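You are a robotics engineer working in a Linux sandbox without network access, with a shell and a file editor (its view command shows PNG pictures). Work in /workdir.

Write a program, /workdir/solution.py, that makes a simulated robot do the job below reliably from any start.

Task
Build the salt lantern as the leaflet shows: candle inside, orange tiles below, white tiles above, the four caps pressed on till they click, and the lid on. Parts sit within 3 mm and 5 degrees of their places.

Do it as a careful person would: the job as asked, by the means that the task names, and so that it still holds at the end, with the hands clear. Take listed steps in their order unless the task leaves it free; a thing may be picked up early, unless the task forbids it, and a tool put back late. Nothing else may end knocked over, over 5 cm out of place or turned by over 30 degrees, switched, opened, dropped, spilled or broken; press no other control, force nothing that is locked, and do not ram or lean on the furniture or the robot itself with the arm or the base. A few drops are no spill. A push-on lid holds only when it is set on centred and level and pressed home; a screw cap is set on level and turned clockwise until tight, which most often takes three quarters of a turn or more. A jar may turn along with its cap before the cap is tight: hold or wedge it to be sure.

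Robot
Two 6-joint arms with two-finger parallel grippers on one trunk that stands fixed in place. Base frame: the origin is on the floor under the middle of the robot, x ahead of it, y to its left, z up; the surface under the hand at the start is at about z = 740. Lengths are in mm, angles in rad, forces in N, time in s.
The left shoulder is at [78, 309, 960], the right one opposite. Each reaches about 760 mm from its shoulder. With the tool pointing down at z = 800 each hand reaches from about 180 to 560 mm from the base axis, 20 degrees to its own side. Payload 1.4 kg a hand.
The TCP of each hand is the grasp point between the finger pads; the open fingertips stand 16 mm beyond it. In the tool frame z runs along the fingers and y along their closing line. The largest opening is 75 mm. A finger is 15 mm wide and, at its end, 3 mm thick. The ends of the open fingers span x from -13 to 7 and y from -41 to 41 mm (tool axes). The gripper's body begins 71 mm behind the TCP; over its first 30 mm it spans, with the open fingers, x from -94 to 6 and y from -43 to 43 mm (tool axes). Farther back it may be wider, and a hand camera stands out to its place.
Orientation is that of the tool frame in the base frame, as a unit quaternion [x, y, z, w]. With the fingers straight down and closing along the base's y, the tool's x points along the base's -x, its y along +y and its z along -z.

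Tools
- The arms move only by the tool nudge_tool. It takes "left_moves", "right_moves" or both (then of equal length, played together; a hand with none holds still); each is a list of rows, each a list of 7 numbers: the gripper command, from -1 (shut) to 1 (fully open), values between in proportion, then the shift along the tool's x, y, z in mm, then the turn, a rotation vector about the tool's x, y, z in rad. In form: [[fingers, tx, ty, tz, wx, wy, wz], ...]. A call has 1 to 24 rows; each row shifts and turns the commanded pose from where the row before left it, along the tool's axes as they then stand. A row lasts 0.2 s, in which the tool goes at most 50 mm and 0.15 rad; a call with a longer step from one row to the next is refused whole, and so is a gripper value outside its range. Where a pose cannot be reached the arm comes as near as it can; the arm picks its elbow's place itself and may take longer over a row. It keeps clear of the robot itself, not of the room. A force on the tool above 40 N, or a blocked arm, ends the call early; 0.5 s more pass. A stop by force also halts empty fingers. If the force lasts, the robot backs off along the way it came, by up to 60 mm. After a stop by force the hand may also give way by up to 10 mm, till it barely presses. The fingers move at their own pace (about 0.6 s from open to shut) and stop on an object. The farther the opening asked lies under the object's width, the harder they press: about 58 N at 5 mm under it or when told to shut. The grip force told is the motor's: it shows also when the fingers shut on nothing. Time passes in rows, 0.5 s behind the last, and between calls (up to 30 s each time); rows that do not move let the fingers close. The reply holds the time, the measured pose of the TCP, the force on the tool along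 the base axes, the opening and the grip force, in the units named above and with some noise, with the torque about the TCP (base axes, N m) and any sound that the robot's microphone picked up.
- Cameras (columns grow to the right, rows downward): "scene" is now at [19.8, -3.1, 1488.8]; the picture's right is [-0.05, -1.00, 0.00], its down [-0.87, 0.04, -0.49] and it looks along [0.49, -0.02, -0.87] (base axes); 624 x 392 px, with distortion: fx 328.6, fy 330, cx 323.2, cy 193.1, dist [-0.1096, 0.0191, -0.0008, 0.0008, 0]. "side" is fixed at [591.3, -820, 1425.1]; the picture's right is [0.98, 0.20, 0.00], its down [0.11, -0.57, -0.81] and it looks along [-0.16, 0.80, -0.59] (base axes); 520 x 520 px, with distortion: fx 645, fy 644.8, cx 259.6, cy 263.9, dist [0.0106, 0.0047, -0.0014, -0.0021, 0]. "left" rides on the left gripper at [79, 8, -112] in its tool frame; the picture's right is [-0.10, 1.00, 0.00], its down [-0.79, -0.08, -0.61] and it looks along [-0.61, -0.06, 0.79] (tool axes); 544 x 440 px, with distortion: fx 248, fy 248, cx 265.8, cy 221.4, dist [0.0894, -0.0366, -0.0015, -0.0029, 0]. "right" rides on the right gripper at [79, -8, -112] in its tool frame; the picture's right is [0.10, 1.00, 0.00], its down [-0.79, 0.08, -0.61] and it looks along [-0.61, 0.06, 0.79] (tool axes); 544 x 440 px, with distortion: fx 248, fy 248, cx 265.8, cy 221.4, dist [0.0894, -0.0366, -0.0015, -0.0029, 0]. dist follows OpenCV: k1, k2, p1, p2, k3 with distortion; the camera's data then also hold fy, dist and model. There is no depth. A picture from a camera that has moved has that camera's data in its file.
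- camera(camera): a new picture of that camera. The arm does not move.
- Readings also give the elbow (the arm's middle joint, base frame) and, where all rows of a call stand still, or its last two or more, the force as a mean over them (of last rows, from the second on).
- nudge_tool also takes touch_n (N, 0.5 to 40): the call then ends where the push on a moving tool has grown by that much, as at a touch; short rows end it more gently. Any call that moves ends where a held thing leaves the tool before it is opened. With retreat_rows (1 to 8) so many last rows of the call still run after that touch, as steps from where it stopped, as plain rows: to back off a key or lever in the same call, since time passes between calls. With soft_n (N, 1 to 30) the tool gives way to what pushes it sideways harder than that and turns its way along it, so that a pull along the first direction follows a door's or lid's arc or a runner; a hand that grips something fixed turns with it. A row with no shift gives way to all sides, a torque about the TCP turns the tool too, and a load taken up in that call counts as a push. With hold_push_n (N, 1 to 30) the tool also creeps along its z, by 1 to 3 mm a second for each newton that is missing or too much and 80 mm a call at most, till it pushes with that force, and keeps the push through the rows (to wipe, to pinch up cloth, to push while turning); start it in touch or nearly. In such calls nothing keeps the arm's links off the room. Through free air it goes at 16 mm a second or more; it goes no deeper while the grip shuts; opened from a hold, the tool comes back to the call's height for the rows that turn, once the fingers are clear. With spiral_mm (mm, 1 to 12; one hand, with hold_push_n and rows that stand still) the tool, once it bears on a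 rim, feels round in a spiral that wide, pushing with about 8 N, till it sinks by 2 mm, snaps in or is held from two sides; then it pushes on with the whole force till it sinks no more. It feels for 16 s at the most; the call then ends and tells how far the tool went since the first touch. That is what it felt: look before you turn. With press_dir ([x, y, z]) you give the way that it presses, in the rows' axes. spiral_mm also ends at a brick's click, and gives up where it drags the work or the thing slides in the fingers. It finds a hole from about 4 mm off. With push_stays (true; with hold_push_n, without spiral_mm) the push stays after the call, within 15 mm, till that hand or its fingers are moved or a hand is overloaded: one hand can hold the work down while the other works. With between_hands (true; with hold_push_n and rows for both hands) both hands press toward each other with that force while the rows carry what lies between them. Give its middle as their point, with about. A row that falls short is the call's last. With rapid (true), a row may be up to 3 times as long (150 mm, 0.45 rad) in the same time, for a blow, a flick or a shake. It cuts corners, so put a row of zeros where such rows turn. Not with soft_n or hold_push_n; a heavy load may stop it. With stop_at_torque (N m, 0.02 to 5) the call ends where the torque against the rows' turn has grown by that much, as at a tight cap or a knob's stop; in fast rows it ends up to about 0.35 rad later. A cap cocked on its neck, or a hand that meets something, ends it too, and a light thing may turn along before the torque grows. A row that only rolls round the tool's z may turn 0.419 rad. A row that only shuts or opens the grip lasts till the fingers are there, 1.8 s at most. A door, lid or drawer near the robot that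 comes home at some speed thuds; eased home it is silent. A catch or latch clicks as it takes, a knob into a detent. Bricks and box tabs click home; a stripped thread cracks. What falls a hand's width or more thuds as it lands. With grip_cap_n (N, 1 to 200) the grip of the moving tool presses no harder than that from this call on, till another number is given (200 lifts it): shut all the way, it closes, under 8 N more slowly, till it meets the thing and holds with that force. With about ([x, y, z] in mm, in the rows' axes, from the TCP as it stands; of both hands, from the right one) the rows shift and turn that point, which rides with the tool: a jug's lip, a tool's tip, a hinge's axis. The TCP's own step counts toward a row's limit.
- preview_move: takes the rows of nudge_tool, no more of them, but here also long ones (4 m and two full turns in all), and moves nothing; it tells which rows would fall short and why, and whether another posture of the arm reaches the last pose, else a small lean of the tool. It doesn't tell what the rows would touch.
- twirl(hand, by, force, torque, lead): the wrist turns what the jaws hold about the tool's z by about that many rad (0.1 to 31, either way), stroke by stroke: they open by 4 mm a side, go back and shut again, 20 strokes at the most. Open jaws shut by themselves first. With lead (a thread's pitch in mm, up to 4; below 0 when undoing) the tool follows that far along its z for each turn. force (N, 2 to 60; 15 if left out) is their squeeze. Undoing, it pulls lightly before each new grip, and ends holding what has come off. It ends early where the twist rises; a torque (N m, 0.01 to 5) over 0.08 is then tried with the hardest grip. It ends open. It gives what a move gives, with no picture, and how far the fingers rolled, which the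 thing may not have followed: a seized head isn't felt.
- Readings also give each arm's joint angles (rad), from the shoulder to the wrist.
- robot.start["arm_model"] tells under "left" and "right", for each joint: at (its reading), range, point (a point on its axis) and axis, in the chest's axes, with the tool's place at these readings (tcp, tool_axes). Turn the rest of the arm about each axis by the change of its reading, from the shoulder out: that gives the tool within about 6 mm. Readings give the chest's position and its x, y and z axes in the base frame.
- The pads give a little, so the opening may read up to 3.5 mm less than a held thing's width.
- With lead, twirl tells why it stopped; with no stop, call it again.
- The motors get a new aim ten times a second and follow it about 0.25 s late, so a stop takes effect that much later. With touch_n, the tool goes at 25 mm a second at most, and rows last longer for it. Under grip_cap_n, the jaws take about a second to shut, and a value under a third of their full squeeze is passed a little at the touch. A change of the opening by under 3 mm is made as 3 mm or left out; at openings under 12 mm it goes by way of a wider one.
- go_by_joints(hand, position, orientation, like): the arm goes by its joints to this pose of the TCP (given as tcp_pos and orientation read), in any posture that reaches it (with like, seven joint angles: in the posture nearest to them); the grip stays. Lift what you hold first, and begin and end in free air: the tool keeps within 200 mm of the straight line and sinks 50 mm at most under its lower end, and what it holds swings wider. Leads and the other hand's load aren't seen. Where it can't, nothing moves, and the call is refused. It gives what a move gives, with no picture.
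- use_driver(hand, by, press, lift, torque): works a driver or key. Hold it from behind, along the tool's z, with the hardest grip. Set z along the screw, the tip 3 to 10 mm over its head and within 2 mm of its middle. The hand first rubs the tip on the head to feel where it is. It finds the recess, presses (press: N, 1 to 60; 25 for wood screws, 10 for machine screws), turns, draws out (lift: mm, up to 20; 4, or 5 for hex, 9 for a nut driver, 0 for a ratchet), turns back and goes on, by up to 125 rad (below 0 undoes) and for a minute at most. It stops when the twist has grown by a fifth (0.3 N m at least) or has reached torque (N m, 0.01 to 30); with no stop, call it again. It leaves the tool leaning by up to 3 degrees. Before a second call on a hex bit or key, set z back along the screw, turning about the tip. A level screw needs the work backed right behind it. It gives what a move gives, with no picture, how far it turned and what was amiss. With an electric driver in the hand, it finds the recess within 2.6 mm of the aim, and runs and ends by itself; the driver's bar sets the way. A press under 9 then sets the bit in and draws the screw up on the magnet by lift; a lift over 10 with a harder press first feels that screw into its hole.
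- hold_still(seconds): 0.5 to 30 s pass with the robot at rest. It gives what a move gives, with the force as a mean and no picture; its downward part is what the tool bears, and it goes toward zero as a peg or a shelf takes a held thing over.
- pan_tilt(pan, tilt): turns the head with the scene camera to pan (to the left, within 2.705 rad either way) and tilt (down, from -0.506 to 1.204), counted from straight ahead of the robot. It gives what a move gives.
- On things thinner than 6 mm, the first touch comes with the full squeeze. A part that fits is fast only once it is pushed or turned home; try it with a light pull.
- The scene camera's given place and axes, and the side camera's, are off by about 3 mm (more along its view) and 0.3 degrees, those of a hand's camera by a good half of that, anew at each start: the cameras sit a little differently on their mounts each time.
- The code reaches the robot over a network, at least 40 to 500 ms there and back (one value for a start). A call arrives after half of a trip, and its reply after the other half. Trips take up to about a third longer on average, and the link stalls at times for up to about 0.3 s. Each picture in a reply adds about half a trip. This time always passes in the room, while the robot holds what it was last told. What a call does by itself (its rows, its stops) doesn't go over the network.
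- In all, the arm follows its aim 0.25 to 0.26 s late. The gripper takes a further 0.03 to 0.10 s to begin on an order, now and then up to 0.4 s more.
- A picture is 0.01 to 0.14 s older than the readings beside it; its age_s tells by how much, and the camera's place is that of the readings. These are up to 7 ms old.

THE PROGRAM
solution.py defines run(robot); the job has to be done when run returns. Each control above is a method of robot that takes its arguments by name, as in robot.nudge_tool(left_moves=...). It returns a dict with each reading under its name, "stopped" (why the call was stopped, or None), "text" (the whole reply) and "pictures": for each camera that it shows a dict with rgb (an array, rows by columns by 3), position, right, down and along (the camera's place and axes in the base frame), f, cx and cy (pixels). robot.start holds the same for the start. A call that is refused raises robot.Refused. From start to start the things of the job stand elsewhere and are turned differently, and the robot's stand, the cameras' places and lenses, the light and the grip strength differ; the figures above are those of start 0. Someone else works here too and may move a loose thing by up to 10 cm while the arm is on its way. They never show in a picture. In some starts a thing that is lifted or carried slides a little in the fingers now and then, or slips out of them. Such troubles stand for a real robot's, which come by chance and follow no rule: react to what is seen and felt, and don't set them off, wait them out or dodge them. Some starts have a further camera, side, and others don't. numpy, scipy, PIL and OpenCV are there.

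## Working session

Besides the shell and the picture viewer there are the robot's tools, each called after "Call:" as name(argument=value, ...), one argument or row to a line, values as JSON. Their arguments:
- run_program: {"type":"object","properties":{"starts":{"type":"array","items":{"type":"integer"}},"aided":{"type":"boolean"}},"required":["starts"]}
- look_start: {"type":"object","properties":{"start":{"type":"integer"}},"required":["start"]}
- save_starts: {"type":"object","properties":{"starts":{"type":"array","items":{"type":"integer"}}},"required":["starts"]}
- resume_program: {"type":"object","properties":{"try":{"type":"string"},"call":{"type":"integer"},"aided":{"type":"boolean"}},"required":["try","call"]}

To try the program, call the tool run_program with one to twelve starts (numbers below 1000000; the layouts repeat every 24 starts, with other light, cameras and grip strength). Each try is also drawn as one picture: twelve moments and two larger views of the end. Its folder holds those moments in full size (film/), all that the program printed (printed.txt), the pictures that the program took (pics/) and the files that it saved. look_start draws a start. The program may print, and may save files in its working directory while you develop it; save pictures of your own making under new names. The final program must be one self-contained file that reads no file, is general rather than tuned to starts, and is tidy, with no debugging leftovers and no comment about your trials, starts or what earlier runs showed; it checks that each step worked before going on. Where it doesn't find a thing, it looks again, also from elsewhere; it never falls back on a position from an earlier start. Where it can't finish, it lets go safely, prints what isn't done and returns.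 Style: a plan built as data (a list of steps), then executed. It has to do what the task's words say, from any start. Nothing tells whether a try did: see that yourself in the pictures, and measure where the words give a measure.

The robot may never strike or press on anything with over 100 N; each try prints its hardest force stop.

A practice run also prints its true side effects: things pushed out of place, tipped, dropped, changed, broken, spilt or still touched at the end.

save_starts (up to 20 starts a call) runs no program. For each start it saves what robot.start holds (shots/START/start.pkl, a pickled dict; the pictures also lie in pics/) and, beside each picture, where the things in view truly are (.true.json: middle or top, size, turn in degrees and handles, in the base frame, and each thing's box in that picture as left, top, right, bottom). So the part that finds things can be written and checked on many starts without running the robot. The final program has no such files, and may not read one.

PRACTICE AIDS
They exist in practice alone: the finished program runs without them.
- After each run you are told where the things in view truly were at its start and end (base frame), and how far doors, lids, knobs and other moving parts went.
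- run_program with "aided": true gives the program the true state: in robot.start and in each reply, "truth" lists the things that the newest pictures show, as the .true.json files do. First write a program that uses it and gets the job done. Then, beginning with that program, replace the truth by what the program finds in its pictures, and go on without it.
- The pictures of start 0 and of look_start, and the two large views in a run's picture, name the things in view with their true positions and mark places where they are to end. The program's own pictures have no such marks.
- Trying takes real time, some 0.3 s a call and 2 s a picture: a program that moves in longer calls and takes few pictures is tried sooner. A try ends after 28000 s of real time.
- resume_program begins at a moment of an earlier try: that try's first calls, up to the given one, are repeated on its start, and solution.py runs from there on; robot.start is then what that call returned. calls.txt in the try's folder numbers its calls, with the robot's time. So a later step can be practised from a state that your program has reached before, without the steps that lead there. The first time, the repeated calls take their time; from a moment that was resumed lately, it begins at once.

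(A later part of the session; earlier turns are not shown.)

Call:
run_program(
  starts=[200,201,202,203,204,205,206,207,208,209,210,211],
  aided=false,
)

```text
start 200: the program ran to its end; ended at 1279 s after 674 calls; force stops 0; side effects: none; picture: runs/027_start200/film.png
truly, at the start (base frame, mm): battery candle middle [483.0, 289.0, 771.0], turned 17.0 degrees; grooved post middle [490.0, 140.0, 822.0], turned 11.0 degrees; grooved post middle [503.0, 71.0, 822.0], turned 11.0 degrees; grooved post middle [572.0, 84.0, 822.0], turned -169.0 degrees; grooved post middle [559.0, 153.0, 822.0], turned -169.0 degrees; orange salt tile middle [269.0, -246.0, 777.0], turned 6.0 degrees; orange salt tile middle [393.0, -273.0, 777.0], turned 6.0 degrees; orange salt tile middle [278.0, -326.0, 777.0], turned 6.0 degrees; orange salt tile middle [402.0, -353.0, 777.0], turned 6.0 degrees; white salt tile middle [388.0, -233.0, 777.0], turned 6.0 degrees; white salt tile middle [273.0, -286.0, 777.0], turned 6.0 degrees; white salt tile middle [397.0, -313.0, 777.0], turned 6.0 degrees; white salt tile middle [282.0, -366.0, 777.0], turned 6.0 degrees; walnut top frame middle [247.0, 97.0, 759.0], turned -111.0 degrees; brass lantern lid middle [264.0, 278.0, 755.0], turned 55.0 degrees; brass cap middle [317.0, -162.0, 748.0], turned 8.0 degrees
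truly, at the end (base frame, mm): battery candle middle [430.0, -97.0, 791.0], turned 75.0 degrees; grooved post middle [383.0, -144.0, 824.0], turned 0.0 degrees; grooved post middle [477.0, -144.0, 824.0], turned 90.0 degrees; grooved post middle [477.0, -50.0, 824.0], turned 180.0 degrees; grooved post middle [383.0, -50.0, 824.0], turned -90.0 degrees; orange salt tile middle [430.0, -145.0, 793.0], turned 0.0 degrees; orange salt tile middle [477.0, -97.0, 793.0], turned 90.0 degrees; orange salt tile middle [383.0, -98.0, 793.0], turned 90.0 degrees; orange salt tile middle [429.0, -50.0, 793.0], turned 0.0 degrees; white salt tile middle [477.0, -97.0, 845.0], turned 90.0 degrees; white salt tile middle [383.0, -98.0, 845.0], turned 90.0 degrees; white salt tile middle [431.0, -144.0, 845.0], turned 0.0 degrees; white salt tile middle [430.0, -50.0, 845.0], turned 0.0 degrees; walnut top frame middle [431.0, -97.0, 878.0], turned -180.0 degrees; brass lantern lid middle [430.0, -96.0, 891.0], turned 91.0 degrees; brass cap middle [479.0, -48.0, 892.0], turned -36.0 degrees
Done: set the candle into the base.
Done: stand the posts in their sockets.
Setback: the orange tile doesn't sit in its place.
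Setback: no orange tile can be taken where it is.
Done: slide the orange tiles in.
Done: slide the white tiles in.
Done: lay the frame on the pins.
Done: press the caps on.
Done: put the lid on.

start 201: the program ran to its end; ended at 1131 s after 653 calls; force stops 0; side effects: none; picture: runs/027_start201/film.png
truly, at the start (base frame, mm): battery candle middle [456.0, 386.0, 771.0], turned 111.0 degrees; grooved post middle [502.0, 221.0, 822.0], turned 6.0 degrees; grooved post middle [510.0, 152.0, 822.0], turned 6.0 degrees; grooved post middle [579.0, 160.0, 822.0], turned -174.0 degrees; grooved post middle [572.0, 229.0, 822.0], turned -174.0 degrees; orange salt tile middle [433.0, -193.0, 777.0], turned -4.0 degrees; orange salt tile middle [550.0, -241.0, 777.0], turned -4.0 degrees; orange salt tile middle [427.0, -273.0, 777.0], turned -4.0 degrees; orange salt tile middle [544.0, -321.0, 777.0], turned -4.0 degrees; white salt tile middle [552.0, -201.0, 777.0], turned -4.0 degrees; white salt tile middle [430.0, -233.0, 777.0], turned -4.0 degrees; white salt tile middle [547.0, -281.0, 777.0], turned -4.0 degrees; white salt tile middle [424.0, -313.0, 777.0], turned -4.0 degrees; walnut top frame middle [281.0, 95.0, 759.0], turned -95.0 degrees; brass lantern lid middle [398.0, 263.0, 755.0], turned -142.0 degrees; brass cap middle [517.0, -398.0, 748.0], turned -9.0 degrees
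truly, at the end (base frame, mm): battery candle middle [480.0, 3.0, 791.0], turned 168.0 degrees; grooved post middle [527.0, -44.0, 824.0], turned 90.0 degrees; grooved post middle [433.0, -44.0, 824.0], turned 0.0 degrees; grooved post middle [433.0, 50.0, 824.0], turned -90.0 degrees; grooved post middle [527.0, 50.0, 824.0], turned -180.0 degrees; orange salt tile middle [527.0, 2.0, 793.0], turned -90.0 degrees; orange salt tile middle [433.0, 3.0, 793.0], turned 90.0 degrees; orange salt tile middle [480.0, -45.0, 793.0], turned 0.0 degrees; orange salt tile middle [480.0, 50.0, 793.0], turned 0.0 degrees; white salt tile middle [480.0, 50.0, 845.0], turned 0.0 degrees; white salt tile middle [527.0, 3.0, 845.0], turned 90.0 degrees; white salt tile middle [479.0, -44.0, 845.0], turned 0.0 degrees; white salt tile middle [433.0, 3.0, 845.0], turned 90.0 degrees; walnut top frame middle [480.0, 3.0, 878.0], turned 0.0 degrees; brass lantern lid middle [480.0, 2.0, 891.0], turned -180.0 degrees; brass cap middle [431.0, 52.0, 892.0], turned 7.0 degrees
Done: set the candle into the base.
Done: stand the posts in their sockets.
Done: slide the orange tiles in.
Done: slide the white tiles in.
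Done: lay the frame on the pins.
Done: press the caps on.
Done: put the lid on.

start 202: the program ran to its end; ended at 1078 s after 583 calls; force stops 0; side effects: none; picture: runs/027_start202/film.png
truly, at the start (base frame, mm): battery candle middle [227.0, 327.0, 771.0], turned -108.0 degrees; grooved post middle [476.0, 250.0, 822.0], turned 14.0 degrees; grooved post middle [493.0, 182.0, 822.0], turned 14.0 degrees; grooved post middle [561.0, 199.0, 822.0], turned -166.0 degrees; grooved post middle [544.0, 267.0, 822.0], turned -166.0 degrees; orange salt tile middle [332.0, -184.0, 777.0], turned -3.0 degrees; orange salt tile middle [450.0, -230.0, 777.0], turned -3.0 degrees; orange salt tile middle [328.0, -264.0, 777.0], turned -3.0 degrees; orange salt tile middle [445.0, -310.0, 777.0], turned -3.0 degrees; white salt tile middle [452.0, -190.0, 777.0], turned -3.0 degrees; white salt tile middle [330.0, -224.0, 777.0], turned -3.0 degrees; white salt tile middle [447.0, -270.0, 777.0], turned -3.0 degrees; white salt tile middle [325.0, -304.0, 777.0], turned -3.0 degrees; walnut top frame middle [345.0, 230.0, 759.0], turned -93.0 degrees; brass lantern lid middle [464.0, 393.0, 755.0], turned 140.0 degrees; brass cap middle [220.0, -72.0, 748.0], turned -128.0 degrees
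truly, at the end (base frame, mm): battery candle middle [430.0, 3.0, 791.0], turned 149.0 degrees; grooved post middle [477.0, -45.0, 824.0], turned 90.0 degrees; grooved post middle [383.0, -45.0, 824.0], turned 0.0 degrees; grooved post middle [477.0, 49.0, 824.0], turned 180.0 degrees; grooved post middle [383.0, 50.0, 824.0], turned -90.0 degrees; orange salt tile middle [383.0, 2.0, 793.0], turned 90.0 degrees; orange salt tile middle [477.0, 2.0, 793.0], turned 90.0 degrees; orange salt tile middle [430.0, -45.0, 793.0], turned 0.0 degrees; orange salt tile middle [430.0, 49.0, 793.0], turned 0.0 degrees; white salt tile middle [477.0, 2.0, 845.0], turned 90.0 degrees; white salt tile middle [429.0, -45.0, 845.0], turned 0.0 degrees; white salt tile middle [430.0, 49.0, 845.0], turned 0.0 degrees; white salt tile middle [383.0, 2.0, 845.0], turned 90.0 degrees; walnut top frame middle [430.0, 2.0, 878.0], turned 180.0 degrees; brass lantern lid middle [429.0, 2.0, 891.0], turned 90.0 degrees; brass cap middle [381.0, 52.0, 892.0], turned 112.0 degrees
Done: set the candle into the base.
Done: stand the posts in their sockets.
Done: slide the orange tiles in.
Done: slide the white tiles in.
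Done: lay the frame on the pins.
Done: press the caps on.
Done: put the lid on.

start 203: the program ran to its end; ended at 1259 s after 650 calls; force stops 0; side effects: none; picture: runs/027_start203/film.png
truly, at the start (base frame, mm): battery candle middle [542.0, 237.0, 771.0], turned -70.0 degrees; grooved post middle [503.0, 92.0, 822.0], turned -2.0 degrees; grooved post middle [500.0, 22.0, 822.0], turned -2.0 degrees; grooved post middle [570.0, 19.0, 822.0], turned 178.0 degrees; grooved post middle [572.0, 89.0, 822.0], turned 178.0 degrees; orange salt tile middle [346.0, -323.0, 777.0], turned 3.0 degrees; orange salt tile middle [468.0, -357.0, 777.0], turned 3.0 degrees; orange salt tile middle [350.0, -403.0, 777.0], turned 3.0 degrees; orange salt tile middle [472.0, -436.0, 777.0], turned 3.0 degrees; white salt tile middle [465.0, -317.0, 777.0], turned 3.0 degrees; white salt tile middle [348.0, -363.0, 777.0], turned 3.0 degrees; white salt tile middle [470.0, -397.0, 777.0], turned 3.0 degrees; white salt tile middle [352.0, -443.0, 777.0], turned 3.0 degrees; walnut top frame middle [267.0, -44.0, 759.0], turned -100.0 degrees; brass lantern lid middle [329.0, 126.0, 755.0], turned 131.0 degrees; brass cap middle [240.0, -159.0, 748.0], turned -68.0 degrees
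truly, at the end (base frame, mm): battery candle middle [430.0, -147.0, 791.0], turned -28.0 degrees; grooved post middle [383.0, -195.0, 824.0], turned 0.0 degrees; grooved post middle [477.0, -195.0, 824.0], turned 90.0 degrees; grooved post middle [383.0, -101.0, 824.0], turned -90.0 degrees; grooved post middle [477.0, -100.0, 824.0], turned 180.0 degrees; orange salt tile middle [383.0, -147.0, 793.0], turned 91.0 degrees; orange salt tile middle [430.0, -195.0, 793.0], turned 0.0 degrees; orange salt tile middle [429.0, -100.0, 793.0], turned 0.0 degrees; orange salt tile middle [477.0, -148.0, 793.0], turned 90.0 degrees; white salt tile middle [477.0, -148.0, 845.0], turned 90.0 degrees; white salt tile middle [383.0, -148.0, 845.0], turned 90.0 degrees; white salt tile middle [429.0, -195.0, 845.0], turned 0.0 degrees; white salt tile middle [429.0, -101.0, 845.0], turned 0.0 degrees; walnut top frame middle [430.0, -147.0, 878.0], turned 180.0 degrees; brass lantern lid middle [429.0, -147.0, 891.0], turned 0.0 degrees; brass cap middle [479.0, -98.0, 892.0], turned -41.0 degrees
Done: set the candle into the base.
Done: stand the posts in their sockets.
Done: slide the orange tiles in.
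Done: slide the white tiles in.
Done: lay the frame on the pins.
Setback: the cap isn't held properly.
Done: press the caps on.
Done: put the lid on.

start 204: the program ran to its end; ended at 1273 s after 513 calls; force stops 0; side effects: none; picture: runs/027_start204/film.png
truly, at the start (base frame, mm): battery candle middle [274.0, 189.0, 771.0], turned -50.0 degrees; grooved post middle [523.0, 173.0, 822.0], turned 0.0 degrees; grooved post middle [523.0, 103.0, 822.0], turned 0.0 degrees; grooved post middle [593.0, 103.0, 822.0], turned -180.0 degrees; grooved post middle [593.0, 173.0, 822.0], turned -180.0 degrees; orange salt tile middle [383.0, -236.0, 777.0], turned -4.0 degrees; orange salt tile middle [500.0, -284.0, 777.0], turned -4.0 degrees; orange salt tile middle [378.0, -316.0, 777.0], turned -4.0 degrees; orange salt tile middle [495.0, -363.0, 777.0], turned -4.0 degrees; white salt tile middle [502.0, -244.0, 777.0], turned -4.0 degrees; white salt tile middle [380.0, -276.0, 777.0], turned -4.0 degrees; white salt tile middle [497.0, -324.0, 777.0], turned -4.0 degrees; white salt tile middle [375.0, -356.0, 777.0], turned -4.0 degrees; walnut top frame middle [398.0, 209.0, 759.0], turned -104.0 degrees; brass lantern lid middle [687.0, 262.0, 755.0], turned -31.0 degrees; brass cap middle [337.0, -11.0, 748.0], turned 86.0 degrees
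truly, at the end (base frame, mm): battery candle middle [480.0, -48.0, 791.0], turned -153.0 degrees; grooved post middle [433.0, -95.0, 824.0], turned 0.0 degrees; grooved post middle [433.0, 0.0, 824.0], turned -91.0 degrees; grooved post middle [527.0, 5.0, 825.0], turned 180.0 degrees; grooved post middle [527.0, -101.0, 826.0], turned 90.0 degrees; orange salt tile middle [527.0, -49.0, 814.0], turned 90.0 degrees; orange salt tile middle [500.0, -284.0, 777.0], turned -4.0 degrees; orange salt tile middle [433.0, -48.0, 794.0], turned 90.0 degrees; orange salt tile middle [495.0, -363.0, 777.0], turned -4.0 degrees; white salt tile middle [502.0, -244.0, 777.0], turned -4.0 degrees; white salt tile middle [380.0, -276.0, 777.0], turned -4.0 degrees; white salt tile middle [497.0, -324.0, 777.0], turned -4.0 degrees; white salt tile middle [375.0, -356.0, 777.0], turned -4.0 degrees; walnut top frame middle [398.0, 209.0, 759.0], turned -104.0 degrees; brass lantern lid middle [687.0, 262.0, 755.0], turned -31.0 degrees; brass cap middle [337.0, -11.0, 748.0], turned 86.0 degrees
Done: set the candle into the base.
Done: stand the posts in their sockets.
Setback: the orange tile doesn't sit in its place.
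Setback: no orange tile can be taken where it is.
Setback: no orange tile can be taken where it is.
Setback: no orange tile can be taken where it is.
Setback: no orange tile can be taken where it is.
Setback: no orange tile can be taken where it is.
Setback: no orange tile can be taken where it is.
Setback: no orange tile can be taken where it is.
Setback: no orange tile can be taken where it is.
Setback: no orange tile can be taken where it is.
Not done (too many setbacks in a row): slide the orange tiles in; slide the white tiles in; lay the frame on the pins; press the caps on; put the lid on.

start 205: the program ran to its end; ended at 1166 s after 648 calls; force stops 0; side effects: none; picture: runs/027_start205/film.png
truly, at the start (base frame, mm): battery candle middle [348.0, 287.0, 771.0], turned 61.0 degrees; grooved post middle [447.0, 197.0, 822.0], turned -2.0 degrees; grooved post middle [445.0, 127.0, 822.0], turned -2.0 degrees; grooved post middle [515.0, 125.0, 822.0], turned 178.0 degrees; grooved post middle [517.0, 195.0, 822.0], turned 178.0 degrees; orange salt tile middle [352.0, -200.0, 777.0], turned -1.0 degrees; orange salt tile middle [471.0, -243.0, 777.0], turned -1.0 degrees; orange salt tile middle [350.0, -280.0, 777.0], turned -1.0 degrees; orange salt tile middle [469.0, -323.0, 777.0], turned -1.0 degrees; white salt tile middle [472.0, -203.0, 777.0], turned -1.0 degrees; white salt tile middle [351.0, -240.0, 777.0], turned -1.0 degrees; white salt tile middle [470.0, -283.0, 777.0], turned -1.0 degrees; white salt tile middle [349.0, -320.0, 777.0], turned -1.0 degrees; walnut top frame middle [303.0, 159.0, 759.0], turned -117.0 degrees; brass lantern lid middle [276.0, -92.0, 755.0], turned -178.0 degrees; brass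 cap middle [664.0, -388.0, 748.0], turned 75.0 degrees
truly, at the end (base frame, mm): battery candle middle [430.0, -48.0, 791.0], turned 15.0 degrees; grooved post middle [383.0, -94.0, 824.0], turned 0.0 degrees; grooved post middle [477.0, -94.0, 824.0], turned 90.0 degrees; grooved post middle [383.0, 0.0, 824.0], turned -90.0 degrees; grooved post middle [477.0, 0.0, 824.0], turned 180.0 degrees; orange salt tile middle [383.0, -47.0, 793.0], turned 90.0 degrees; orange salt tile middle [430.0, 0.0, 793.0], turned 0.0 degrees; orange salt tile middle [477.0, -47.0, 793.0], turned 90.0 degrees; orange salt tile middle [430.0, -94.0, 793.0], turned 1.0 degrees; white salt tile middle [430.0, -94.0, 845.0], turned 0.0 degrees; white salt tile middle [477.0, -47.0, 845.0], turned 90.0 degrees; white salt tile middle [383.0, -47.0, 845.0], turned 90.0 degrees; white salt tile middle [430.0, 0.0, 845.0], turned 0.0 degrees; walnut top frame middle [430.0, -48.0, 878.0], turned 180.0 degrees; brass lantern lid middle [431.0, -47.0, 891.0], turned 180.0 degrees; brass cap middle [381.0, 2.0, 892.0], turned 61.0 degrees
Done: set the candle into the base.
Done: stand the posts in their sockets.
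Setback: the right arm fell short: stopped in row 7 (right hand): the held thing left the tool; the commanded pose is now the measured one.
Done: slide the orange tiles in.
Done: slide the white tiles in.
Done: lay the frame on the pins.
Done: press the caps on.
Done: put the lid on.

start 206: the program ran to its end; ended at 1463 s after 647 calls; force stops 0; side effects: none; picture: runs/027_start206/film.png
truly, at the start (base frame, mm): battery candle middle [514.0, 347.0, 771.0], turned 180.0 degrees; grooved post middle [508.0, 172.0, 822.0], turned 2.0 degrees; grooved post middle [510.0, 102.0, 822.0], turned 2.0 degrees; grooved post middle [580.0, 104.0, 822.0], turned -178.0 degrees; grooved post middle [578.0, 174.0, 822.0], turned -178.0 degrees; orange salt tile middle [360.0, -212.0, 777.0], turned -9.0 degrees; orange salt tile middle [472.0, -270.0, 777.0], turned -9.0 degrees; orange salt tile middle [347.0, -291.0, 777.0], turned -9.0 degrees; orange salt tile middle [459.0, -349.0, 777.0], turned -9.0 degrees; white salt tile middle [478.0, -231.0, 777.0], turned -9.0 degrees; white salt tile middle [353.0, -251.0, 777.0], turned -9.0 degrees; white salt tile middle [466.0, -310.0, 777.0], turned -9.0 degrees; white salt tile middle [341.0, -330.0, 777.0], turned -9.0 degrees; walnut top frame middle [288.0, 86.0, 759.0], turned -116.0 degrees; brass lantern lid middle [493.0, 272.0, 755.0], turned 90.0 degrees; brass cap middle [415.0, -490.0, 748.0], turned -165.0 degrees
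truly, at the end (base frame, mm): battery candle middle [480.0, -48.0, 791.0], turned -151.0 degrees; grooved post middle [433.0, 0.0, 824.0], turned -90.0 degrees; grooved post middle [433.0, -95.0, 824.0], turned 0.0 degrees; grooved post middle [527.0, 0.0, 824.0], turned 180.0 degrees; grooved post middle [527.0, -94.0, 824.0], turned 90.0 degrees; orange salt tile middle [527.0, -47.0, 793.0], turned 90.0 degrees; orange salt tile middle [480.0, -95.0, 793.0], turned 0.0 degrees; orange salt tile middle [480.0, 0.0, 793.0], turned 0.0 degrees; orange salt tile middle [433.0, -47.0, 793.0], turned 90.0 degrees; white salt tile middle [527.0, -46.0, 845.0], turned 90.0 degrees; white salt tile middle [433.0, -48.0, 845.0], turned 90.0 degrees; white salt tile middle [480.0, -94.0, 845.0], turned 0.0 degrees; white salt tile middle [479.0, 0.0, 845.0], turned 0.0 degrees; walnut top frame middle [480.0, -47.0, 878.0], turned -90.0 degrees; brass lantern lid middle [479.0, -46.0, 891.0], turned 90.0 degrees; brass cap middle [431.0, 2.0, 892.0], turned -59.0 degrees
Done: set the candle into the base.
Done: stand the posts in their sockets.
Done: slide the orange tiles in.
Done: slide the white tiles in.
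Done: lay the frame on the pins.
Done: press the caps on.
Setback: the lid isn't where it was.
Done: put the lid on.

start 207: the program ran to its end; ended at 1063 s after 632 calls; force stops 0; side effects: none; picture: runs/027_start207/film.png
truly, at the start (base frame, mm): battery candle middle [383.0, 278.0, 771.0], turned 173.0 degrees; grooved post middle [501.0, 176.0, 822.0], turned 11.0 degrees; grooved post middle [514.0, 108.0, 822.0], turned 11.0 degrees; grooved post middle [583.0, 122.0, 822.0], turned -169.0 degrees; grooved post middle [569.0, 190.0, 822.0], turned -169.0 degrees; orange salt tile middle [384.0, -191.0, 777.0], turned -2.0 degrees; orange salt tile middle [503.0, -236.0, 777.0], turned -2.0 degrees; orange salt tile middle [381.0, -271.0, 777.0], turned -2.0 degrees; orange salt tile middle [499.0, -316.0, 777.0], turned -2.0 degrees; white salt tile middle [504.0, -196.0, 777.0], turned -2.0 degrees; white salt tile middle [383.0, -231.0, 777.0], turned -2.0 degrees; white salt tile middle [501.0, -276.0, 777.0], turned -2.0 degrees; white salt tile middle [379.0, -311.0, 777.0], turned -2.0 degrees; walnut top frame middle [350.0, 147.0, 759.0], turned -112.0 degrees; brass lantern lid middle [421.0, 385.0, 755.0], turned -179.0 degrees; brass cap middle [281.0, -265.0, 748.0], turned -17.0 degrees
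truly, at the end (base frame, mm): battery candle middle [480.0, -47.0, 791.0], turned 71.0 degrees; grooved post middle [433.0, -94.0, 824.0], turned 0.0 degrees; grooved post middle [527.0, -94.0, 824.0], turned 90.0 degrees; grooved post middle [527.0, 0.0, 824.0], turned 180.0 degrees; grooved post middle [433.0, 0.0, 824.0], turned -90.0 degrees; orange salt tile middle [527.0, -48.0, 793.0], turned 90.0 degrees; orange salt tile middle [433.0, -48.0, 793.0], turned 90.0 degrees; orange salt tile middle [480.0, 0.0, 793.0], turned 1.0 degrees; orange salt tile middle [480.0, -94.0, 793.0], turned 0.0 degrees; white salt tile middle [528.0, -47.0, 845.0], turned 90.0 degrees; white salt tile middle [433.0, -47.0, 845.0], turned 90.0 degrees; white salt tile middle [479.0, -94.0, 845.0], turned 0.0 degrees; white salt tile middle [480.0, 0.0, 845.0], turned 1.0 degrees; walnut top frame middle [480.0, -47.0, 878.0], turned -180.0 degrees; brass lantern lid middle [479.0, -46.0, 891.0], turned -180.0 degrees; brass cap middle [431.0, -96.0, 892.0], turned -46.0 degrees
Done: set the candle into the base.
Done: stand the posts in their sockets.
Done: slide the orange tiles in.
Done: slide the white tiles in.
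Done: lay the frame on the pins.
Done: press the caps on.
Done: put the lid on.

start 208: the program ran to its end; ended at 1253 s after 619 calls; force stops 0; side effects: none; picture: runs/027_start208/film.png
truly, at the start (base frame, mm): battery candle middle [246.0, 238.0, 771.0], turned 179.0 degrees; grooved post middle [492.0, 147.0, 822.0], turned -19.0 degrees; grooved post middle [470.0, 81.0, 822.0], turned -19.0 degrees; grooved post middle [536.0, 58.0, 822.0], turned 161.0 degrees; grooved post middle [559.0, 125.0, 822.0], turned 161.0 degrees; orange salt tile middle [299.0, -240.0, 777.0], turned -11.0 degrees; orange salt tile middle [409.0, -302.0, 777.0], turned -11.0 degrees; orange salt tile middle [283.0, -318.0, 777.0], turned -11.0 degrees; orange salt tile middle [394.0, -380.0, 777.0], turned -11.0 degrees; white salt tile middle [416.0, -262.0, 777.0], turned -11.0 degrees; white salt tile middle [291.0, -279.0, 777.0], turned -11.0 degrees; white salt tile middle [401.0, -341.0, 777.0], turned -11.0 degrees; white salt tile middle [276.0, -357.0, 777.0], turned -11.0 degrees; walnut top frame middle [273.0, 121.0, 759.0], turned -87.0 degrees; brass lantern lid middle [567.0, 311.0, 755.0], turned -20.0 degrees; brass cap middle [420.0, -489.0, 748.0], turned -139.0 degrees
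truly, at the end (base frame, mm): battery candle middle [430.0, -98.0, 791.0], turned 43.0 degrees; grooved post middle [383.0, -50.0, 824.0], turned -90.0 degrees; grooved post middle [383.0, -144.0, 824.0], turned 0.0 degrees; grooved post middle [477.0, -145.0, 824.0], turned 90.0 degrees; grooved post middle [477.0, -50.0, 824.0], turned 180.0 degrees; orange salt tile middle [430.0, -145.0, 793.0], turned 0.0 degrees; orange salt tile middle [477.0, -98.0, 793.0], turned 90.0 degrees; orange salt tile middle [430.0, -50.0, 793.0], turned 0.0 degrees; orange salt tile middle [383.0, -98.0, 793.0], turned 90.0 degrees; white salt tile middle [477.0, -98.0, 845.0], turned 90.0 degrees; white salt tile middle [429.0, -50.0, 845.0], turned 0.0 degrees; white salt tile middle [429.0, -144.0, 845.0], turned -1.0 degrees; white salt tile middle [383.0, -98.0, 845.0], turned 90.0 degrees; walnut top frame middle [431.0, -97.0, 878.0], turned 180.0 degrees; brass lantern lid middle [430.0, -97.0, 891.0], turned 0.0 degrees; brass cap middle [479.0, -48.0, 892.0], turned -7.0 degrees
Done: set the candle into the base.
Done: stand the posts in their sockets.
Done: slide the orange tiles in.
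Done: slide the white tiles in.
Done: lay the frame on the pins.
Done: press the caps on.
Done: put the lid on.

start 209: the program ran to its end; ended at 1268 s after 641 calls; force stops 0; side effects: none; picture: runs/027_start209/film.png
truly, at the start (base frame, mm): battery candle middle [526.0, 305.0, 771.0], turned -44.0 degrees; grooved post middle [489.0, 71.0, 822.0], turned 11.0 degrees; grooved post middle [503.0, 2.0, 822.0], turned 11.0 degrees; grooved post middle [571.0, 15.0, 822.0], turned -169.0 degrees; grooved post middle [558.0, 84.0, 822.0], turned -169.0 degrees; orange salt tile middle [391.0, -275.0, 777.0], turned -6.0 degrees; orange salt tile middle [506.0, -327.0, 777.0], turned -6.0 degrees; orange salt tile middle [383.0, -354.0, 777.0], turned -6.0 degrees; orange salt tile middle [498.0, -407.0, 777.0], turned -6.0 degrees; white salt tile middle [510.0, -287.0, 777.0], turned -6.0 degrees; white salt tile middle [387.0, -315.0, 777.0], turned -6.0 degrees; white salt tile middle [502.0, -367.0, 777.0], turned -6.0 degrees; white salt tile middle [379.0, -394.0, 777.0], turned -6.0 degrees; walnut top frame middle [243.0, 12.0, 759.0], turned -118.0 degrees; brass lantern lid middle [275.0, 197.0, 755.0], turned -32.0 degrees; brass cap middle [199.0, -419.0, 748.0], turned -103.0 degrees
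truly, at the end (base frame, mm): battery candle middle [430.0, -148.0, 791.0], turned -15.0 degrees; grooved post middle [383.0, -194.0, 824.0], turned 0.0 degrees; grooved post middle [477.0, -194.0, 824.0], turned 90.0 degrees; grooved post middle [477.0, -100.0, 824.0], turned 180.0 degrees; grooved post middle [383.0, -100.0, 824.0], turned -90.0 degrees; orange salt tile middle [430.0, -100.0, 793.0], turned 0.0 degrees; orange salt tile middle [383.0, -147.0, 793.0], turned 90.0 degrees; orange salt tile middle [430.0, -194.0, 793.0], turned 0.0 degrees; orange salt tile middle [477.0, -148.0, 793.0], turned 90.0 degrees; white salt tile middle [430.0, -194.0, 845.0], turned 0.0 degrees; white salt tile middle [383.0, -147.0, 845.0], turned 90.0 degrees; white salt tile middle [477.0, -147.0, 845.0], turned 90.0 degrees; white salt tile middle [430.0, -100.0, 845.0], turned 0.0 degrees; walnut top frame middle [430.0, -147.0, 878.0], turned -180.0 degrees; brass lantern lid middle [430.0, -147.0, 891.0], turned -90.0 degrees; brass cap middle [381.0, -196.0, 892.0], turned -164.0 degrees
Done: set the candle into the base.
Done: stand the posts in their sockets.
Done: slide the orange tiles in.
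Done: slide the white tiles in.
Done: lay the frame on the pins.
Done: press the caps on.
Done: put the lid on.

start 210: the program ran to its end; ended at 1128 s after 628 calls; force stops 0; side effects: none; picture: runs/027_start210/film.png
truly, at the start (base frame, mm): battery candle middle [304.0, 155.0, 771.0], turned -45.0 degrees; grooved post middle [523.0, 93.0, 822.0], turned 0.0 degrees; grooved post middle [523.0, 23.0, 822.0], turned 0.0 degrees; grooved post middle [593.0, 23.0, 822.0], turned 180.0 degrees; grooved post middle [593.0, 93.0, 822.0], turned 180.0 degrees; orange salt tile middle [412.0, -307.0, 777.0], turned -1.0 degrees; orange salt tile middle [532.0, -348.0, 777.0], turned -1.0 degrees; orange salt tile middle [411.0, -387.0, 777.0], turned -1.0 degrees; orange salt tile middle [531.0, -428.0, 777.0], turned -1.0 degrees; white salt tile middle [532.0, -308.0, 777.0], turned -1.0 degrees; white salt tile middle [412.0, -347.0, 777.0], turned -1.0 degrees; white salt tile middle [531.0, -388.0, 777.0], turned -1.0 degrees; white salt tile middle [411.0, -427.0, 777.0], turned -1.0 degrees; walnut top frame middle [394.0, 32.0, 759.0], turned -92.0 degrees; brass lantern lid middle [607.0, 200.0, 755.0], turned 131.0 degrees; brass cap middle [302.0, -480.0, 748.0], turned 142.0 degrees
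truly, at the end (base frame, mm): battery candle middle [480.0, -148.0, 791.0], turned -150.0 degrees; grooved post middle [527.0, -194.0, 824.0], turned 90.0 degrees; grooved post middle [433.0, -194.0, 824.0], turned 0.0 degrees; grooved post middle [433.0, -100.0, 824.0], turned -90.0 degrees; grooved post middle [527.0, -100.0, 824.0], turned 179.0 degrees; orange salt tile middle [480.0, -194.0, 793.0], turned 0.0 degrees; orange salt tile middle [433.0, -147.0, 793.0], turned 90.0 degrees; orange salt tile middle [480.0, -100.0, 793.0], turned 0.0 degrees; orange salt tile middle [527.0, -147.0, 793.0], turned 90.0 degrees; white salt tile middle [479.0, -194.0, 845.0], turned 0.0 degrees; white salt tile middle [479.0, -100.0, 845.0], turned 0.0 degrees; white salt tile middle [433.0, -147.0, 845.0], turned 90.0 degrees; white salt tile middle [527.0, -148.0, 845.0], turned 90.0 degrees; walnut top frame middle [481.0, -147.0, 878.0], turned -90.0 degrees; brass lantern lid middle [481.0, -147.0, 891.0], turned 90.0 degrees; brass cap middle [529.0, -98.0, 892.0], turned -160.0 degrees
Done: set the candle into the base.
Done: stand the posts in their sockets.
Done: slide the orange tiles in.
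Done: slide the white tiles in.
Setback: the right arm fell short: stopped in row 9 (right hand): the held thing left the tool; the commanded pose is now the measured one.
Done: lay the frame on the pins.
Done: press the caps on.
Done: put the lid on.

start 211: the program ran to its end; ended at 4902 s after 2399 calls; force stops 0; side effects: none; picture: runs/027_start211/film.png
truly, at the start (base frame, mm): battery candle middle [506.0, 298.0, 771.0], turned 45.0 degrees; grooved post middle [456.0, 97.0, 822.0], turned 1.0 degrees; grooved post middle [457.0, 27.0, 822.0], turned 1.0 degrees; grooved post middle [527.0, 29.0, 822.0], turned -179.0 degrees; grooved post middle [526.0, 99.0, 822.0], turned -179.0 degrees; orange salt tile middle [301.0, -249.0, 777.0], turned 8.0 degrees; orange salt tile middle [426.0, -271.0, 777.0], turned 8.0 degrees; orange salt tile middle [313.0, -328.0, 777.0], turned 8.0 degrees; orange salt tile middle [437.0, -351.0, 777.0], turned 8.0 degrees; white salt tile middle [420.0, -232.0, 777.0], turned 8.0 degrees; white salt tile middle [307.0, -289.0, 777.0], turned 8.0 degrees; white salt tile middle [432.0, -311.0, 777.0], turned 8.0 degrees; white salt tile middle [319.0, -368.0, 777.0], turned 8.0 degrees; walnut top frame middle [309.0, 91.0, 759.0], turned -60.0 degrees; brass lantern lid middle [368.0, 269.0, 755.0], turned 135.0 degrees; brass cap middle [461.0, -543.0, 748.0], turned 73.0 degrees
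truly, at the end (base frame, mm): battery candle middle [430.0, -97.0, 791.0], turned 89.0 degrees; grooved post middle [383.0, -144.0, 824.0], turned 0.0 degrees; grooved post middle [477.0, -144.0, 824.0], turned 89.0 degrees; grooved post middle [477.0, -50.0, 824.0], turned 180.0 degrees; grooved post middle [383.0, -51.0, 824.0], turned -90.0 degrees; orange salt tile middle [430.0, -50.0, 793.0], turned 0.0 degrees; orange salt tile middle [478.0, -97.0, 793.0], turned 90.0 degrees; orange salt tile middle [383.0, -98.0, 793.0], turned 90.0 degrees; orange salt tile middle [430.0, -144.0, 793.0], turned 0.0 degrees; white salt tile middle [478.0, -98.0, 845.0], turned 90.0 degrees; white salt tile middle [383.0, -98.0, 845.0], turned 90.0 degrees; white salt tile middle [429.0, -144.0, 845.0], turned 0.0 degrees; white salt tile middle [430.0, -50.0, 845.0], turned 0.0 degrees; walnut top frame middle [431.0, -97.0, 878.0], turned 0.0 degrees; brass lantern lid middle [368.0, 269.0, 755.0], turned 135.0 degrees; brass cap middle [381.0, -146.0, 892.0], turned 88.0 degrees
Done: set the candle into the base.
Done: stand the posts in their sockets.
Done: slide the orange tiles in.
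Setback: the right arm fell short: stopped in row 8 (right hand): the held thing left the tool; the commanded pose is now the measured one.
Done: slide the white tiles in.
Done: lay the frame on the pins.
Setback: the cap isn't where it was.
Setback: a cap is nowhere to be seen.
Setback: a cap is nowhere to be seen.
Setback: a cap is nowhere to be seen.
Setback: a cap is nowhere to be seen.
Setback: a cap is nowhere to be seen.
Setback: a cap is nowhere to be seen.
Setback: a cap is nowhere to be seen.
Setback: a cap is nowhere to be seen.
Setback: a cap is nowhere to be seen.
Not done (too many setbacks in a row): press the caps on; put the lid on.
```

View /workdir/runs/027_start204/film.png

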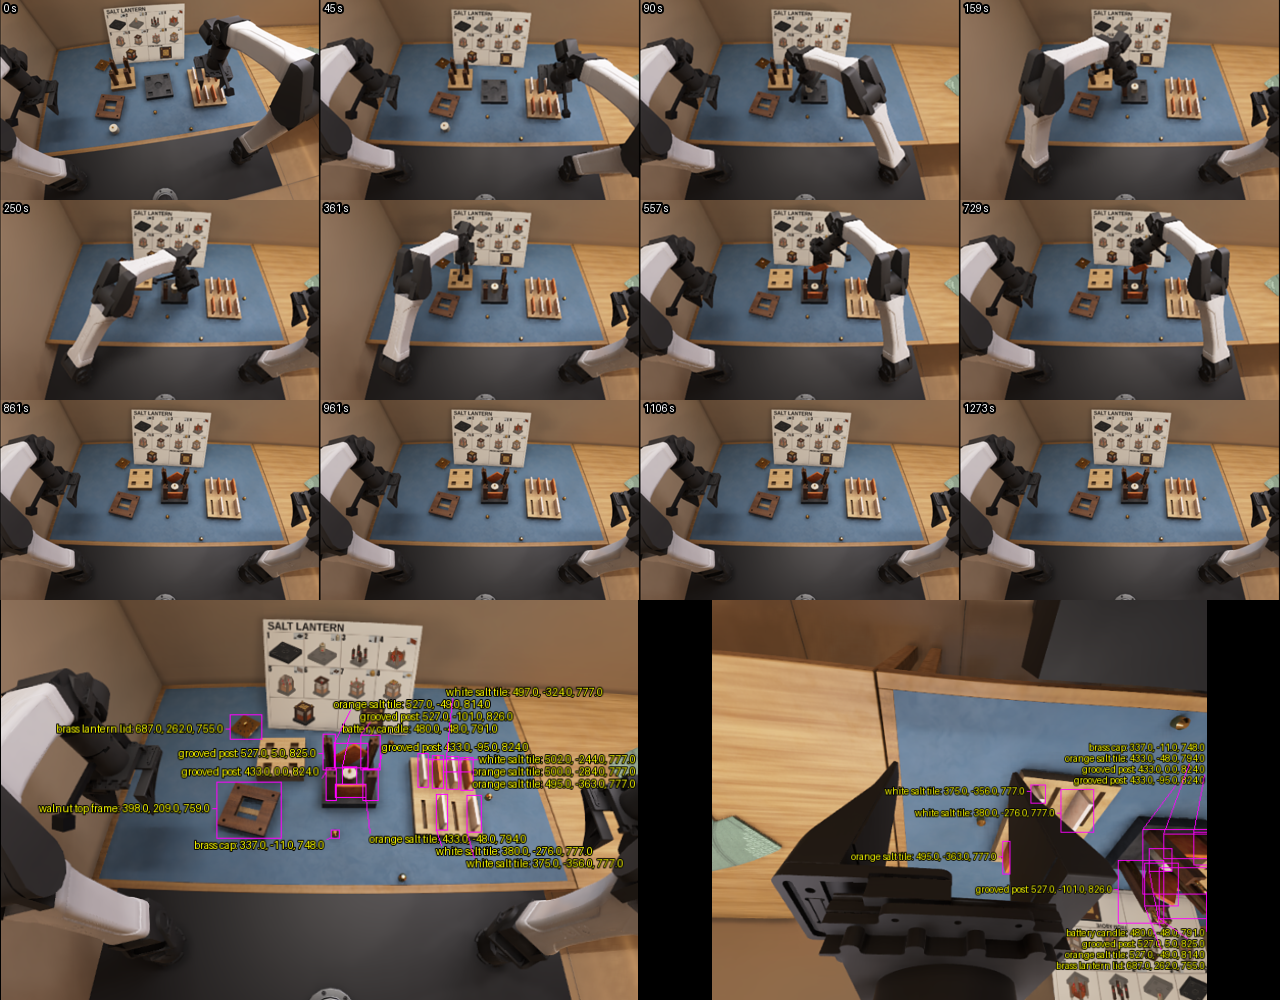

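View /workdir/runs/027_start211/film.png

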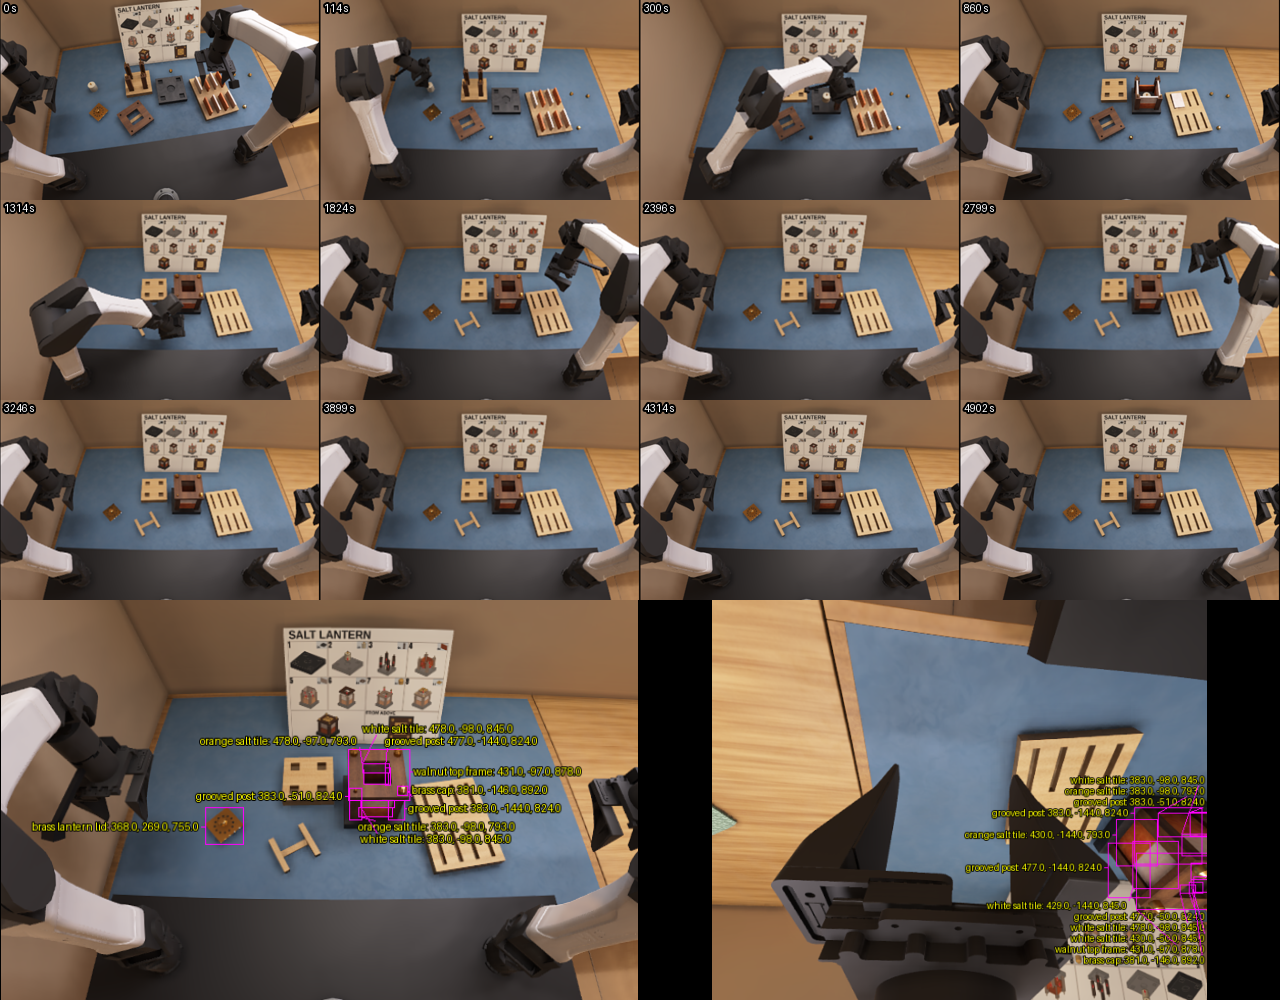

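```bash
cd /workdir && cp solution.py tmp/solution_027.py && ls runs/027_start204 runs/027_start204/film; ls runs/027_start204/pics | wc -l; ls runs/027_start211/pics | wc -l; cat src/h_find.py
```

```text
runs/027_start204:
calls.txt
film
film.png
pics
printed.txt
solution.py

runs/027_start204/film:
00_0s.png
01_45s.png
02_90s.png
03_159s.png
04_250s.png
05_361s.png
06_557s.png
07_729s.png
08_861s.png
09_961s.png
10_1106s.png
11_1273s.png
240
1196


# ---------------------------------------------------------------- seeking what is missing

ANYHOW = spread(1.5, 1.5, 1.5, 2.5, 2.5, 2.5)
SEATED = spread(0.7, 0.7, 0.3, 0.5, 0.5, 1)
RARE = 2e-5                     # a tone with this likelihood hardly ever shows on a colour
SEARCH_SPOTS = [(x, y, TABLE) for x in (210, 400, 590) for y in range(-520, 400, 180)]


class Clue:
    """What one picture tells of a missing part: where its colour shows instead of the expected one."""

    def __init__(self, rig, view, kind):
        self.world, self.view, self.kind = copy.deepcopy(rig.world), view, kind
        self.camera, self.known = rig.world.camera(view), rig.palette.study(rig, view)
        own = rig.palette.likelihood(view, SHAPES[kind].colour)
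        expected = np.max([rig.palette.likelihood(view, name) * cv2.dilate(mask, np.ones((3, 3)))
                           for name, mask in self.known.masks.items()], 0)
        self.evidence = (own - expected - 0.2 * RARE) / (own + expected + RARE) * self.known.within

    def suspects(self):
        """The middles of the largest patches of the part's colour that nothing accounts for."""
        mask = cv2.morphologyEx((self.evidence > 0.6).astype(np.uint8), cv2.MORPH_OPEN, np.ones((3, 3)))
        count, patches = cv2.connectedComponents(mask)
        areas = np.bincount(patches.ravel(), (mask * (self.known.depth / self.view.focal[0]) ** 2).ravel(), count)
        least = min(200, 0.25 * np.sort(SHAPES[self.kind].high - SHAPES[self.kind].low)[:2].prod())
        return [np.median(self.known.points[patches == patch], 0)
                for patch in np.argsort(-areas)[:3] if areas[patch] > least]

    def at(self, points):
        """The evidence at points in the camera's axes; none where they are hidden."""
        pixels = self.view.project(points)
        in_sight = np.linalg.norm(points, axis=-1) < self.view.pick(self.known.depth, pixels) + 3
        return self.view.pick(self.evidence, pixels) * in_sight

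    def support(self, poses):
        """The evidence summed over the part's outline, for each pose."""
        points, areas = SHAPES[self.kind].faces
        poses = inverse(self.camera) @ poses
        points, areas = apply(poses, points), areas @ poses[:, :3, :3].swapaxes(1, 2)
        shown = (-(points * areas).sum(2)).clip(0) / np.linalg.norm(points, axis=2) ** 3
        return (self.at(points) * shown).sum(1) * np.linalg.norm(poses[:, :3, 3], axis=1).mean() ** 2

    def votes(self, pose, sigmas):
        thing = self.world.add(self.kind, pose, sigmas)
        trial = self.world.trial_fit(self.view, [thing])
        self.world.forget(thing)
        return (trial.ayes, trial.noes + 0.03 * trial.surprise ** 2) if trial else (0, 0)


def guess_poses(clues, kind, point, rng):
    """Poses near a point in which a part would best cover the patches of its colour, with errors and scores.

    A pose that neither rests on the table nor leans on anything scores less.
    """
    shape = SHAPES[kind]
    radius = np.linalg.norm(shape.high - shape.low) / 2

    def support(poses):
        poses[:, 2, 3] += (TABLE - apply(poses, shape.faces[0])[..., 2].min(1)).clip(0)
        return sum(clue.support(poses) for clue in clues)

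    def placed(rotations, centres):
        poses = np.tile(np.eye(4), (len(centres), 1, 1))
        poses[:, :3, :3], poses[:, :3, 3] = rotations.as_matrix(), centres
        return poses @ shift(*-shape.centre)

    cloud = point + rng.uniform((-70, -70, -20), (70, 70, 90), (60000, 3))
    glow = sum(clue.at(apply(inverse(clue.camera), cloud)) for clue in clues)
    cloud = cloud[np.argsort(-glow)[:int(radius * 4)]]
    centres = cloud[rng.integers(len(cloud), size=4000)] + rng.normal(size=(4000, 3)) * radius / 5
    poses = placed(Rotation.random(len(centres), rng), centres)
    poses[:300] = [on_table(kind, pose) for pose in poses[:300]]
    for size, kept in zip(np.geomspace(0.25 * radius, 0.4, 16), np.geomspace(80, 12, 16).astype(int)):
        poses = poses[np.argsort(-support(poses))[:kept]]
        steps = rng.normal(size=(kept, 20, 6)) * size * (np.arange(20) > 0)[:, None] * (rng.random((kept, 20, 6)) < 0.6)
        steps = steps.reshape(-1, 6)
        nudges = placed(Rotation.from_rotvec(steps[:, 3:] * 1.5 / radius), shape.centre + steps[:, :3])
        tries = np.repeat(poses, 20, 0) @ nudges
        poses = tries[support(tries).reshape(kept, 20).argmax(1) + 20 * np.arange(kept)]
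    poses = (poses[:, None, None] @ flips(shape.bulk[0, 1, 2])[:, None] @ spins(4)).reshape(-1, 4, 4)
    resting = np.array([on_table(kind, pose) for pose in poses])
    guesses, scores = [], np.r_[1.05 * support(resting), support(poses)]
    scores[len(resting):] *= np.where(gaps(poses, shape.spheres, at_rest(clues[0].world)).min(1) < 5, 1, 0.7)
    for index in np.argsort(-scores):
        pose = np.r_[resting, poses][index]
        if guesses and scores[index] <= 0.7 * scores.max():
            break
        if all(mismatch(kind, pose, known[0]) > 4 for known in guesses):
            guesses.append((pose, ON_TABLE / 2 if index < len(resting) else ANYHOW, scores[index]))
    return guesses[:14]


def all_stances(kind, pose, sigmas, score):
    """Guesses at one place for a part that is too round for its patch of colour to tell how it lies."""
    centre = apply(pose, SHAPES[kind].centre)
    poses = shift(*centre) @ stances(kind, 18)
    if centre[2] < TABLE + 16:
        poses, sigmas = [on_table(kind, pose) for pose in poses], ON_TABLE / 2
    return [(pose, np.r_[sigmas[:5], 9 * DEG], score * (1 if lean_of(pose) < 0.1 else 0.88)) for pose in poses]


def vantage_points(rig, point, distances, count):
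    """Sides and tool poses from which the hands' cameras see a point well, in different directions."""
    world, choices = rig.world, []
    tools = np.array([shift(*point) @ pointing(heading * DEG, tilt * DEG) @ shift(-20, 0, -distance)
                      for heading in range(-120, 121, 30) for tilt in range(-30, 60, 15) for distance in distances])
    scene = [(thing.shape, world.pose(thing)) for thing in world.things]
    around = point + box_points((-15, -15, 6), (15, 15, 16), 30)
    for side in SIDES:
        usable = tools[rig.leeway(side, tools, FULL_OPENING) > 0.2]
        usable = usable[gaps(usable, hand_spheres(side, FULL_OPENING), rig.standing()).min(1) > 25]
        for tool in usable[arm_gaps(side, usable, rig.standing()).min(1) > 20]:
            camera = tool @ world.mount(side)
            sights = apply(inverse(camera), around)
            hidden = (depth_in(scene, camera, sights) < np.linalg.norm(sights, axis=1)).mean()
            away = camera[:3, 3] - point
            choices.append([2 * hidden + np.linalg.norm(away) / 200 + 0.3 * world.rng.random(), side, tool,
                            away / np.linalg.norm(away)])
    chosen = []
    while choices and len(chosen) < count:
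        choices.sort(key=lambda choice: -choice[0])
        _, side, tool, direction = choices.pop()
        chosen.append((side, tool))
        for choice in choices:
            choice[0] += 3 * np.exp((choice[3] @ direction - 1) / 0.2)
    return sorted(chosen, key=lambda choice: choice[0])


def clues_from_near(rig, kind, point, distances, count):
    """Looks at a point with the hands' cameras, from those vantage points that the arms get to."""
    for side, tool in vantage_points(rig, point, distances, count):
        try:
            rig.park(other_side(side))
            rig.opening[side] = FULL_OPENING
            rig.travel(side, tool)
        except Trouble:
            continue
        yield Clue(rig, rig.look(side), kind)


def examine(rig, kind, point, seats):
    """Looks at a place from close by. If a missing part is there, adds it to the world and returns it."""
    rig.room["unknown"] = Obstacle(shift(*point), np.array([box(40, 40, -20, 45)]))
    try:
        clues = list(clues_from_near(rig, kind, point, (110, 150, 200), 3))
    finally:
        del rig.room["unknown"]
    return identify(rig.world, clues, kind, point, seats) if clues else None


def votes_of(clues, pose, sigmas):
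    """How many of a part's edges the pictures bear out, and how many they don't."""
    return np.sum([clue.votes(pose, sigmas) for clue in clues], 0)


def seated_pose(clues, base, seats):
    """The pose, its errors and the seat, if the clues clearly show the part in one of the seats."""
    for seat in seats:
        if sum(clue.support((base @ seat)[None]) for clue in clues) > 0:
            ayes, noes = votes_of(clues, base @ seat, SEATED)
            if ayes > 3 * noes + 1:
                return base @ seat, SEATED, seat
    return None


def loose_pose(clues, kind, point, rng):
    """The pose near a point that the colours and edges bear out best, if any, and its errors."""
    guesses, best, most = guess_poses(clues, kind, point, rng), None, 1.0
    if kind == "cap":
        guesses = all_stances(kind, *guesses[0])
    for pose, sigmas, score in guesses:
        if score > 0:
            ayes, noes = votes_of(clues, pose, sigmas)
            merit = ayes - noes + 3 * len(clues) * (score / guesses[0][2] - 1)
            if merit > most and ayes > 1.3 * noes:
                best, most = (pose, sigmas, None), merit
    return best


def identify(world, clues, kind, point, seats):
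    """Adds a part to the world in the pose that some clues show, and returns it."""
    found = seated_pose(clues, world.base_pose(), seats) or loose_pose(clues, kind, point, world.rng)
    if not found:
        return None
    pose, sigmas, seat = found
    if kind == "post":          # only its grooves tell which way it is turned
        ayes, noes = np.transpose([votes_of(clues, pose @ spin, sigmas) for spin in spins(4)])
        quarter = (ayes / (ayes + noes + 1)).argmax()
        pose, seat = pose @ spins(4)[quarter], None if quarter else seat
    thing = world.add(kind, pose, sigmas)
    world.fit(clues[-1].view, [thing])
    thing.seat, thing.sought = seat, True
    thing.astray = seat is None and not (lean_of(pose) < 0.01 and pose[2, 3] < TABLE + 1)
    return thing


def seek(rig, kind, seats):
    """Finds a missing part: with the head's camera first, then with the hands', spot by spot."""
    last = rig.world.last_seen.get(kind, (400, 0, TABLE))
    spots = sorted(SEARCH_SPOTS, key=lambda place: np.hypot(place[0] - last[0], place[1] - last[1]))

    def clues():
        for side in SIDES:
            rig.park(side)
        yield Clue(rig, rig.look("scene"), kind)
        for place in [(last[0], last[1], TABLE + 30)] + spots:
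            yield from clues_from_near(rig, kind, np.array(place, float), (200, 250), 1)

    for _ in range(2):
        examined = []
        for clue in clues():
            for point in clue.suspects():
                if all(np.linalg.norm(point - known) > 35 for known in examined):
                    examined.append(point)
                    if examine(rig, kind, point, seats):
                        return
    raise Trouble(f"a {kind} is nowhere to be seen")
```

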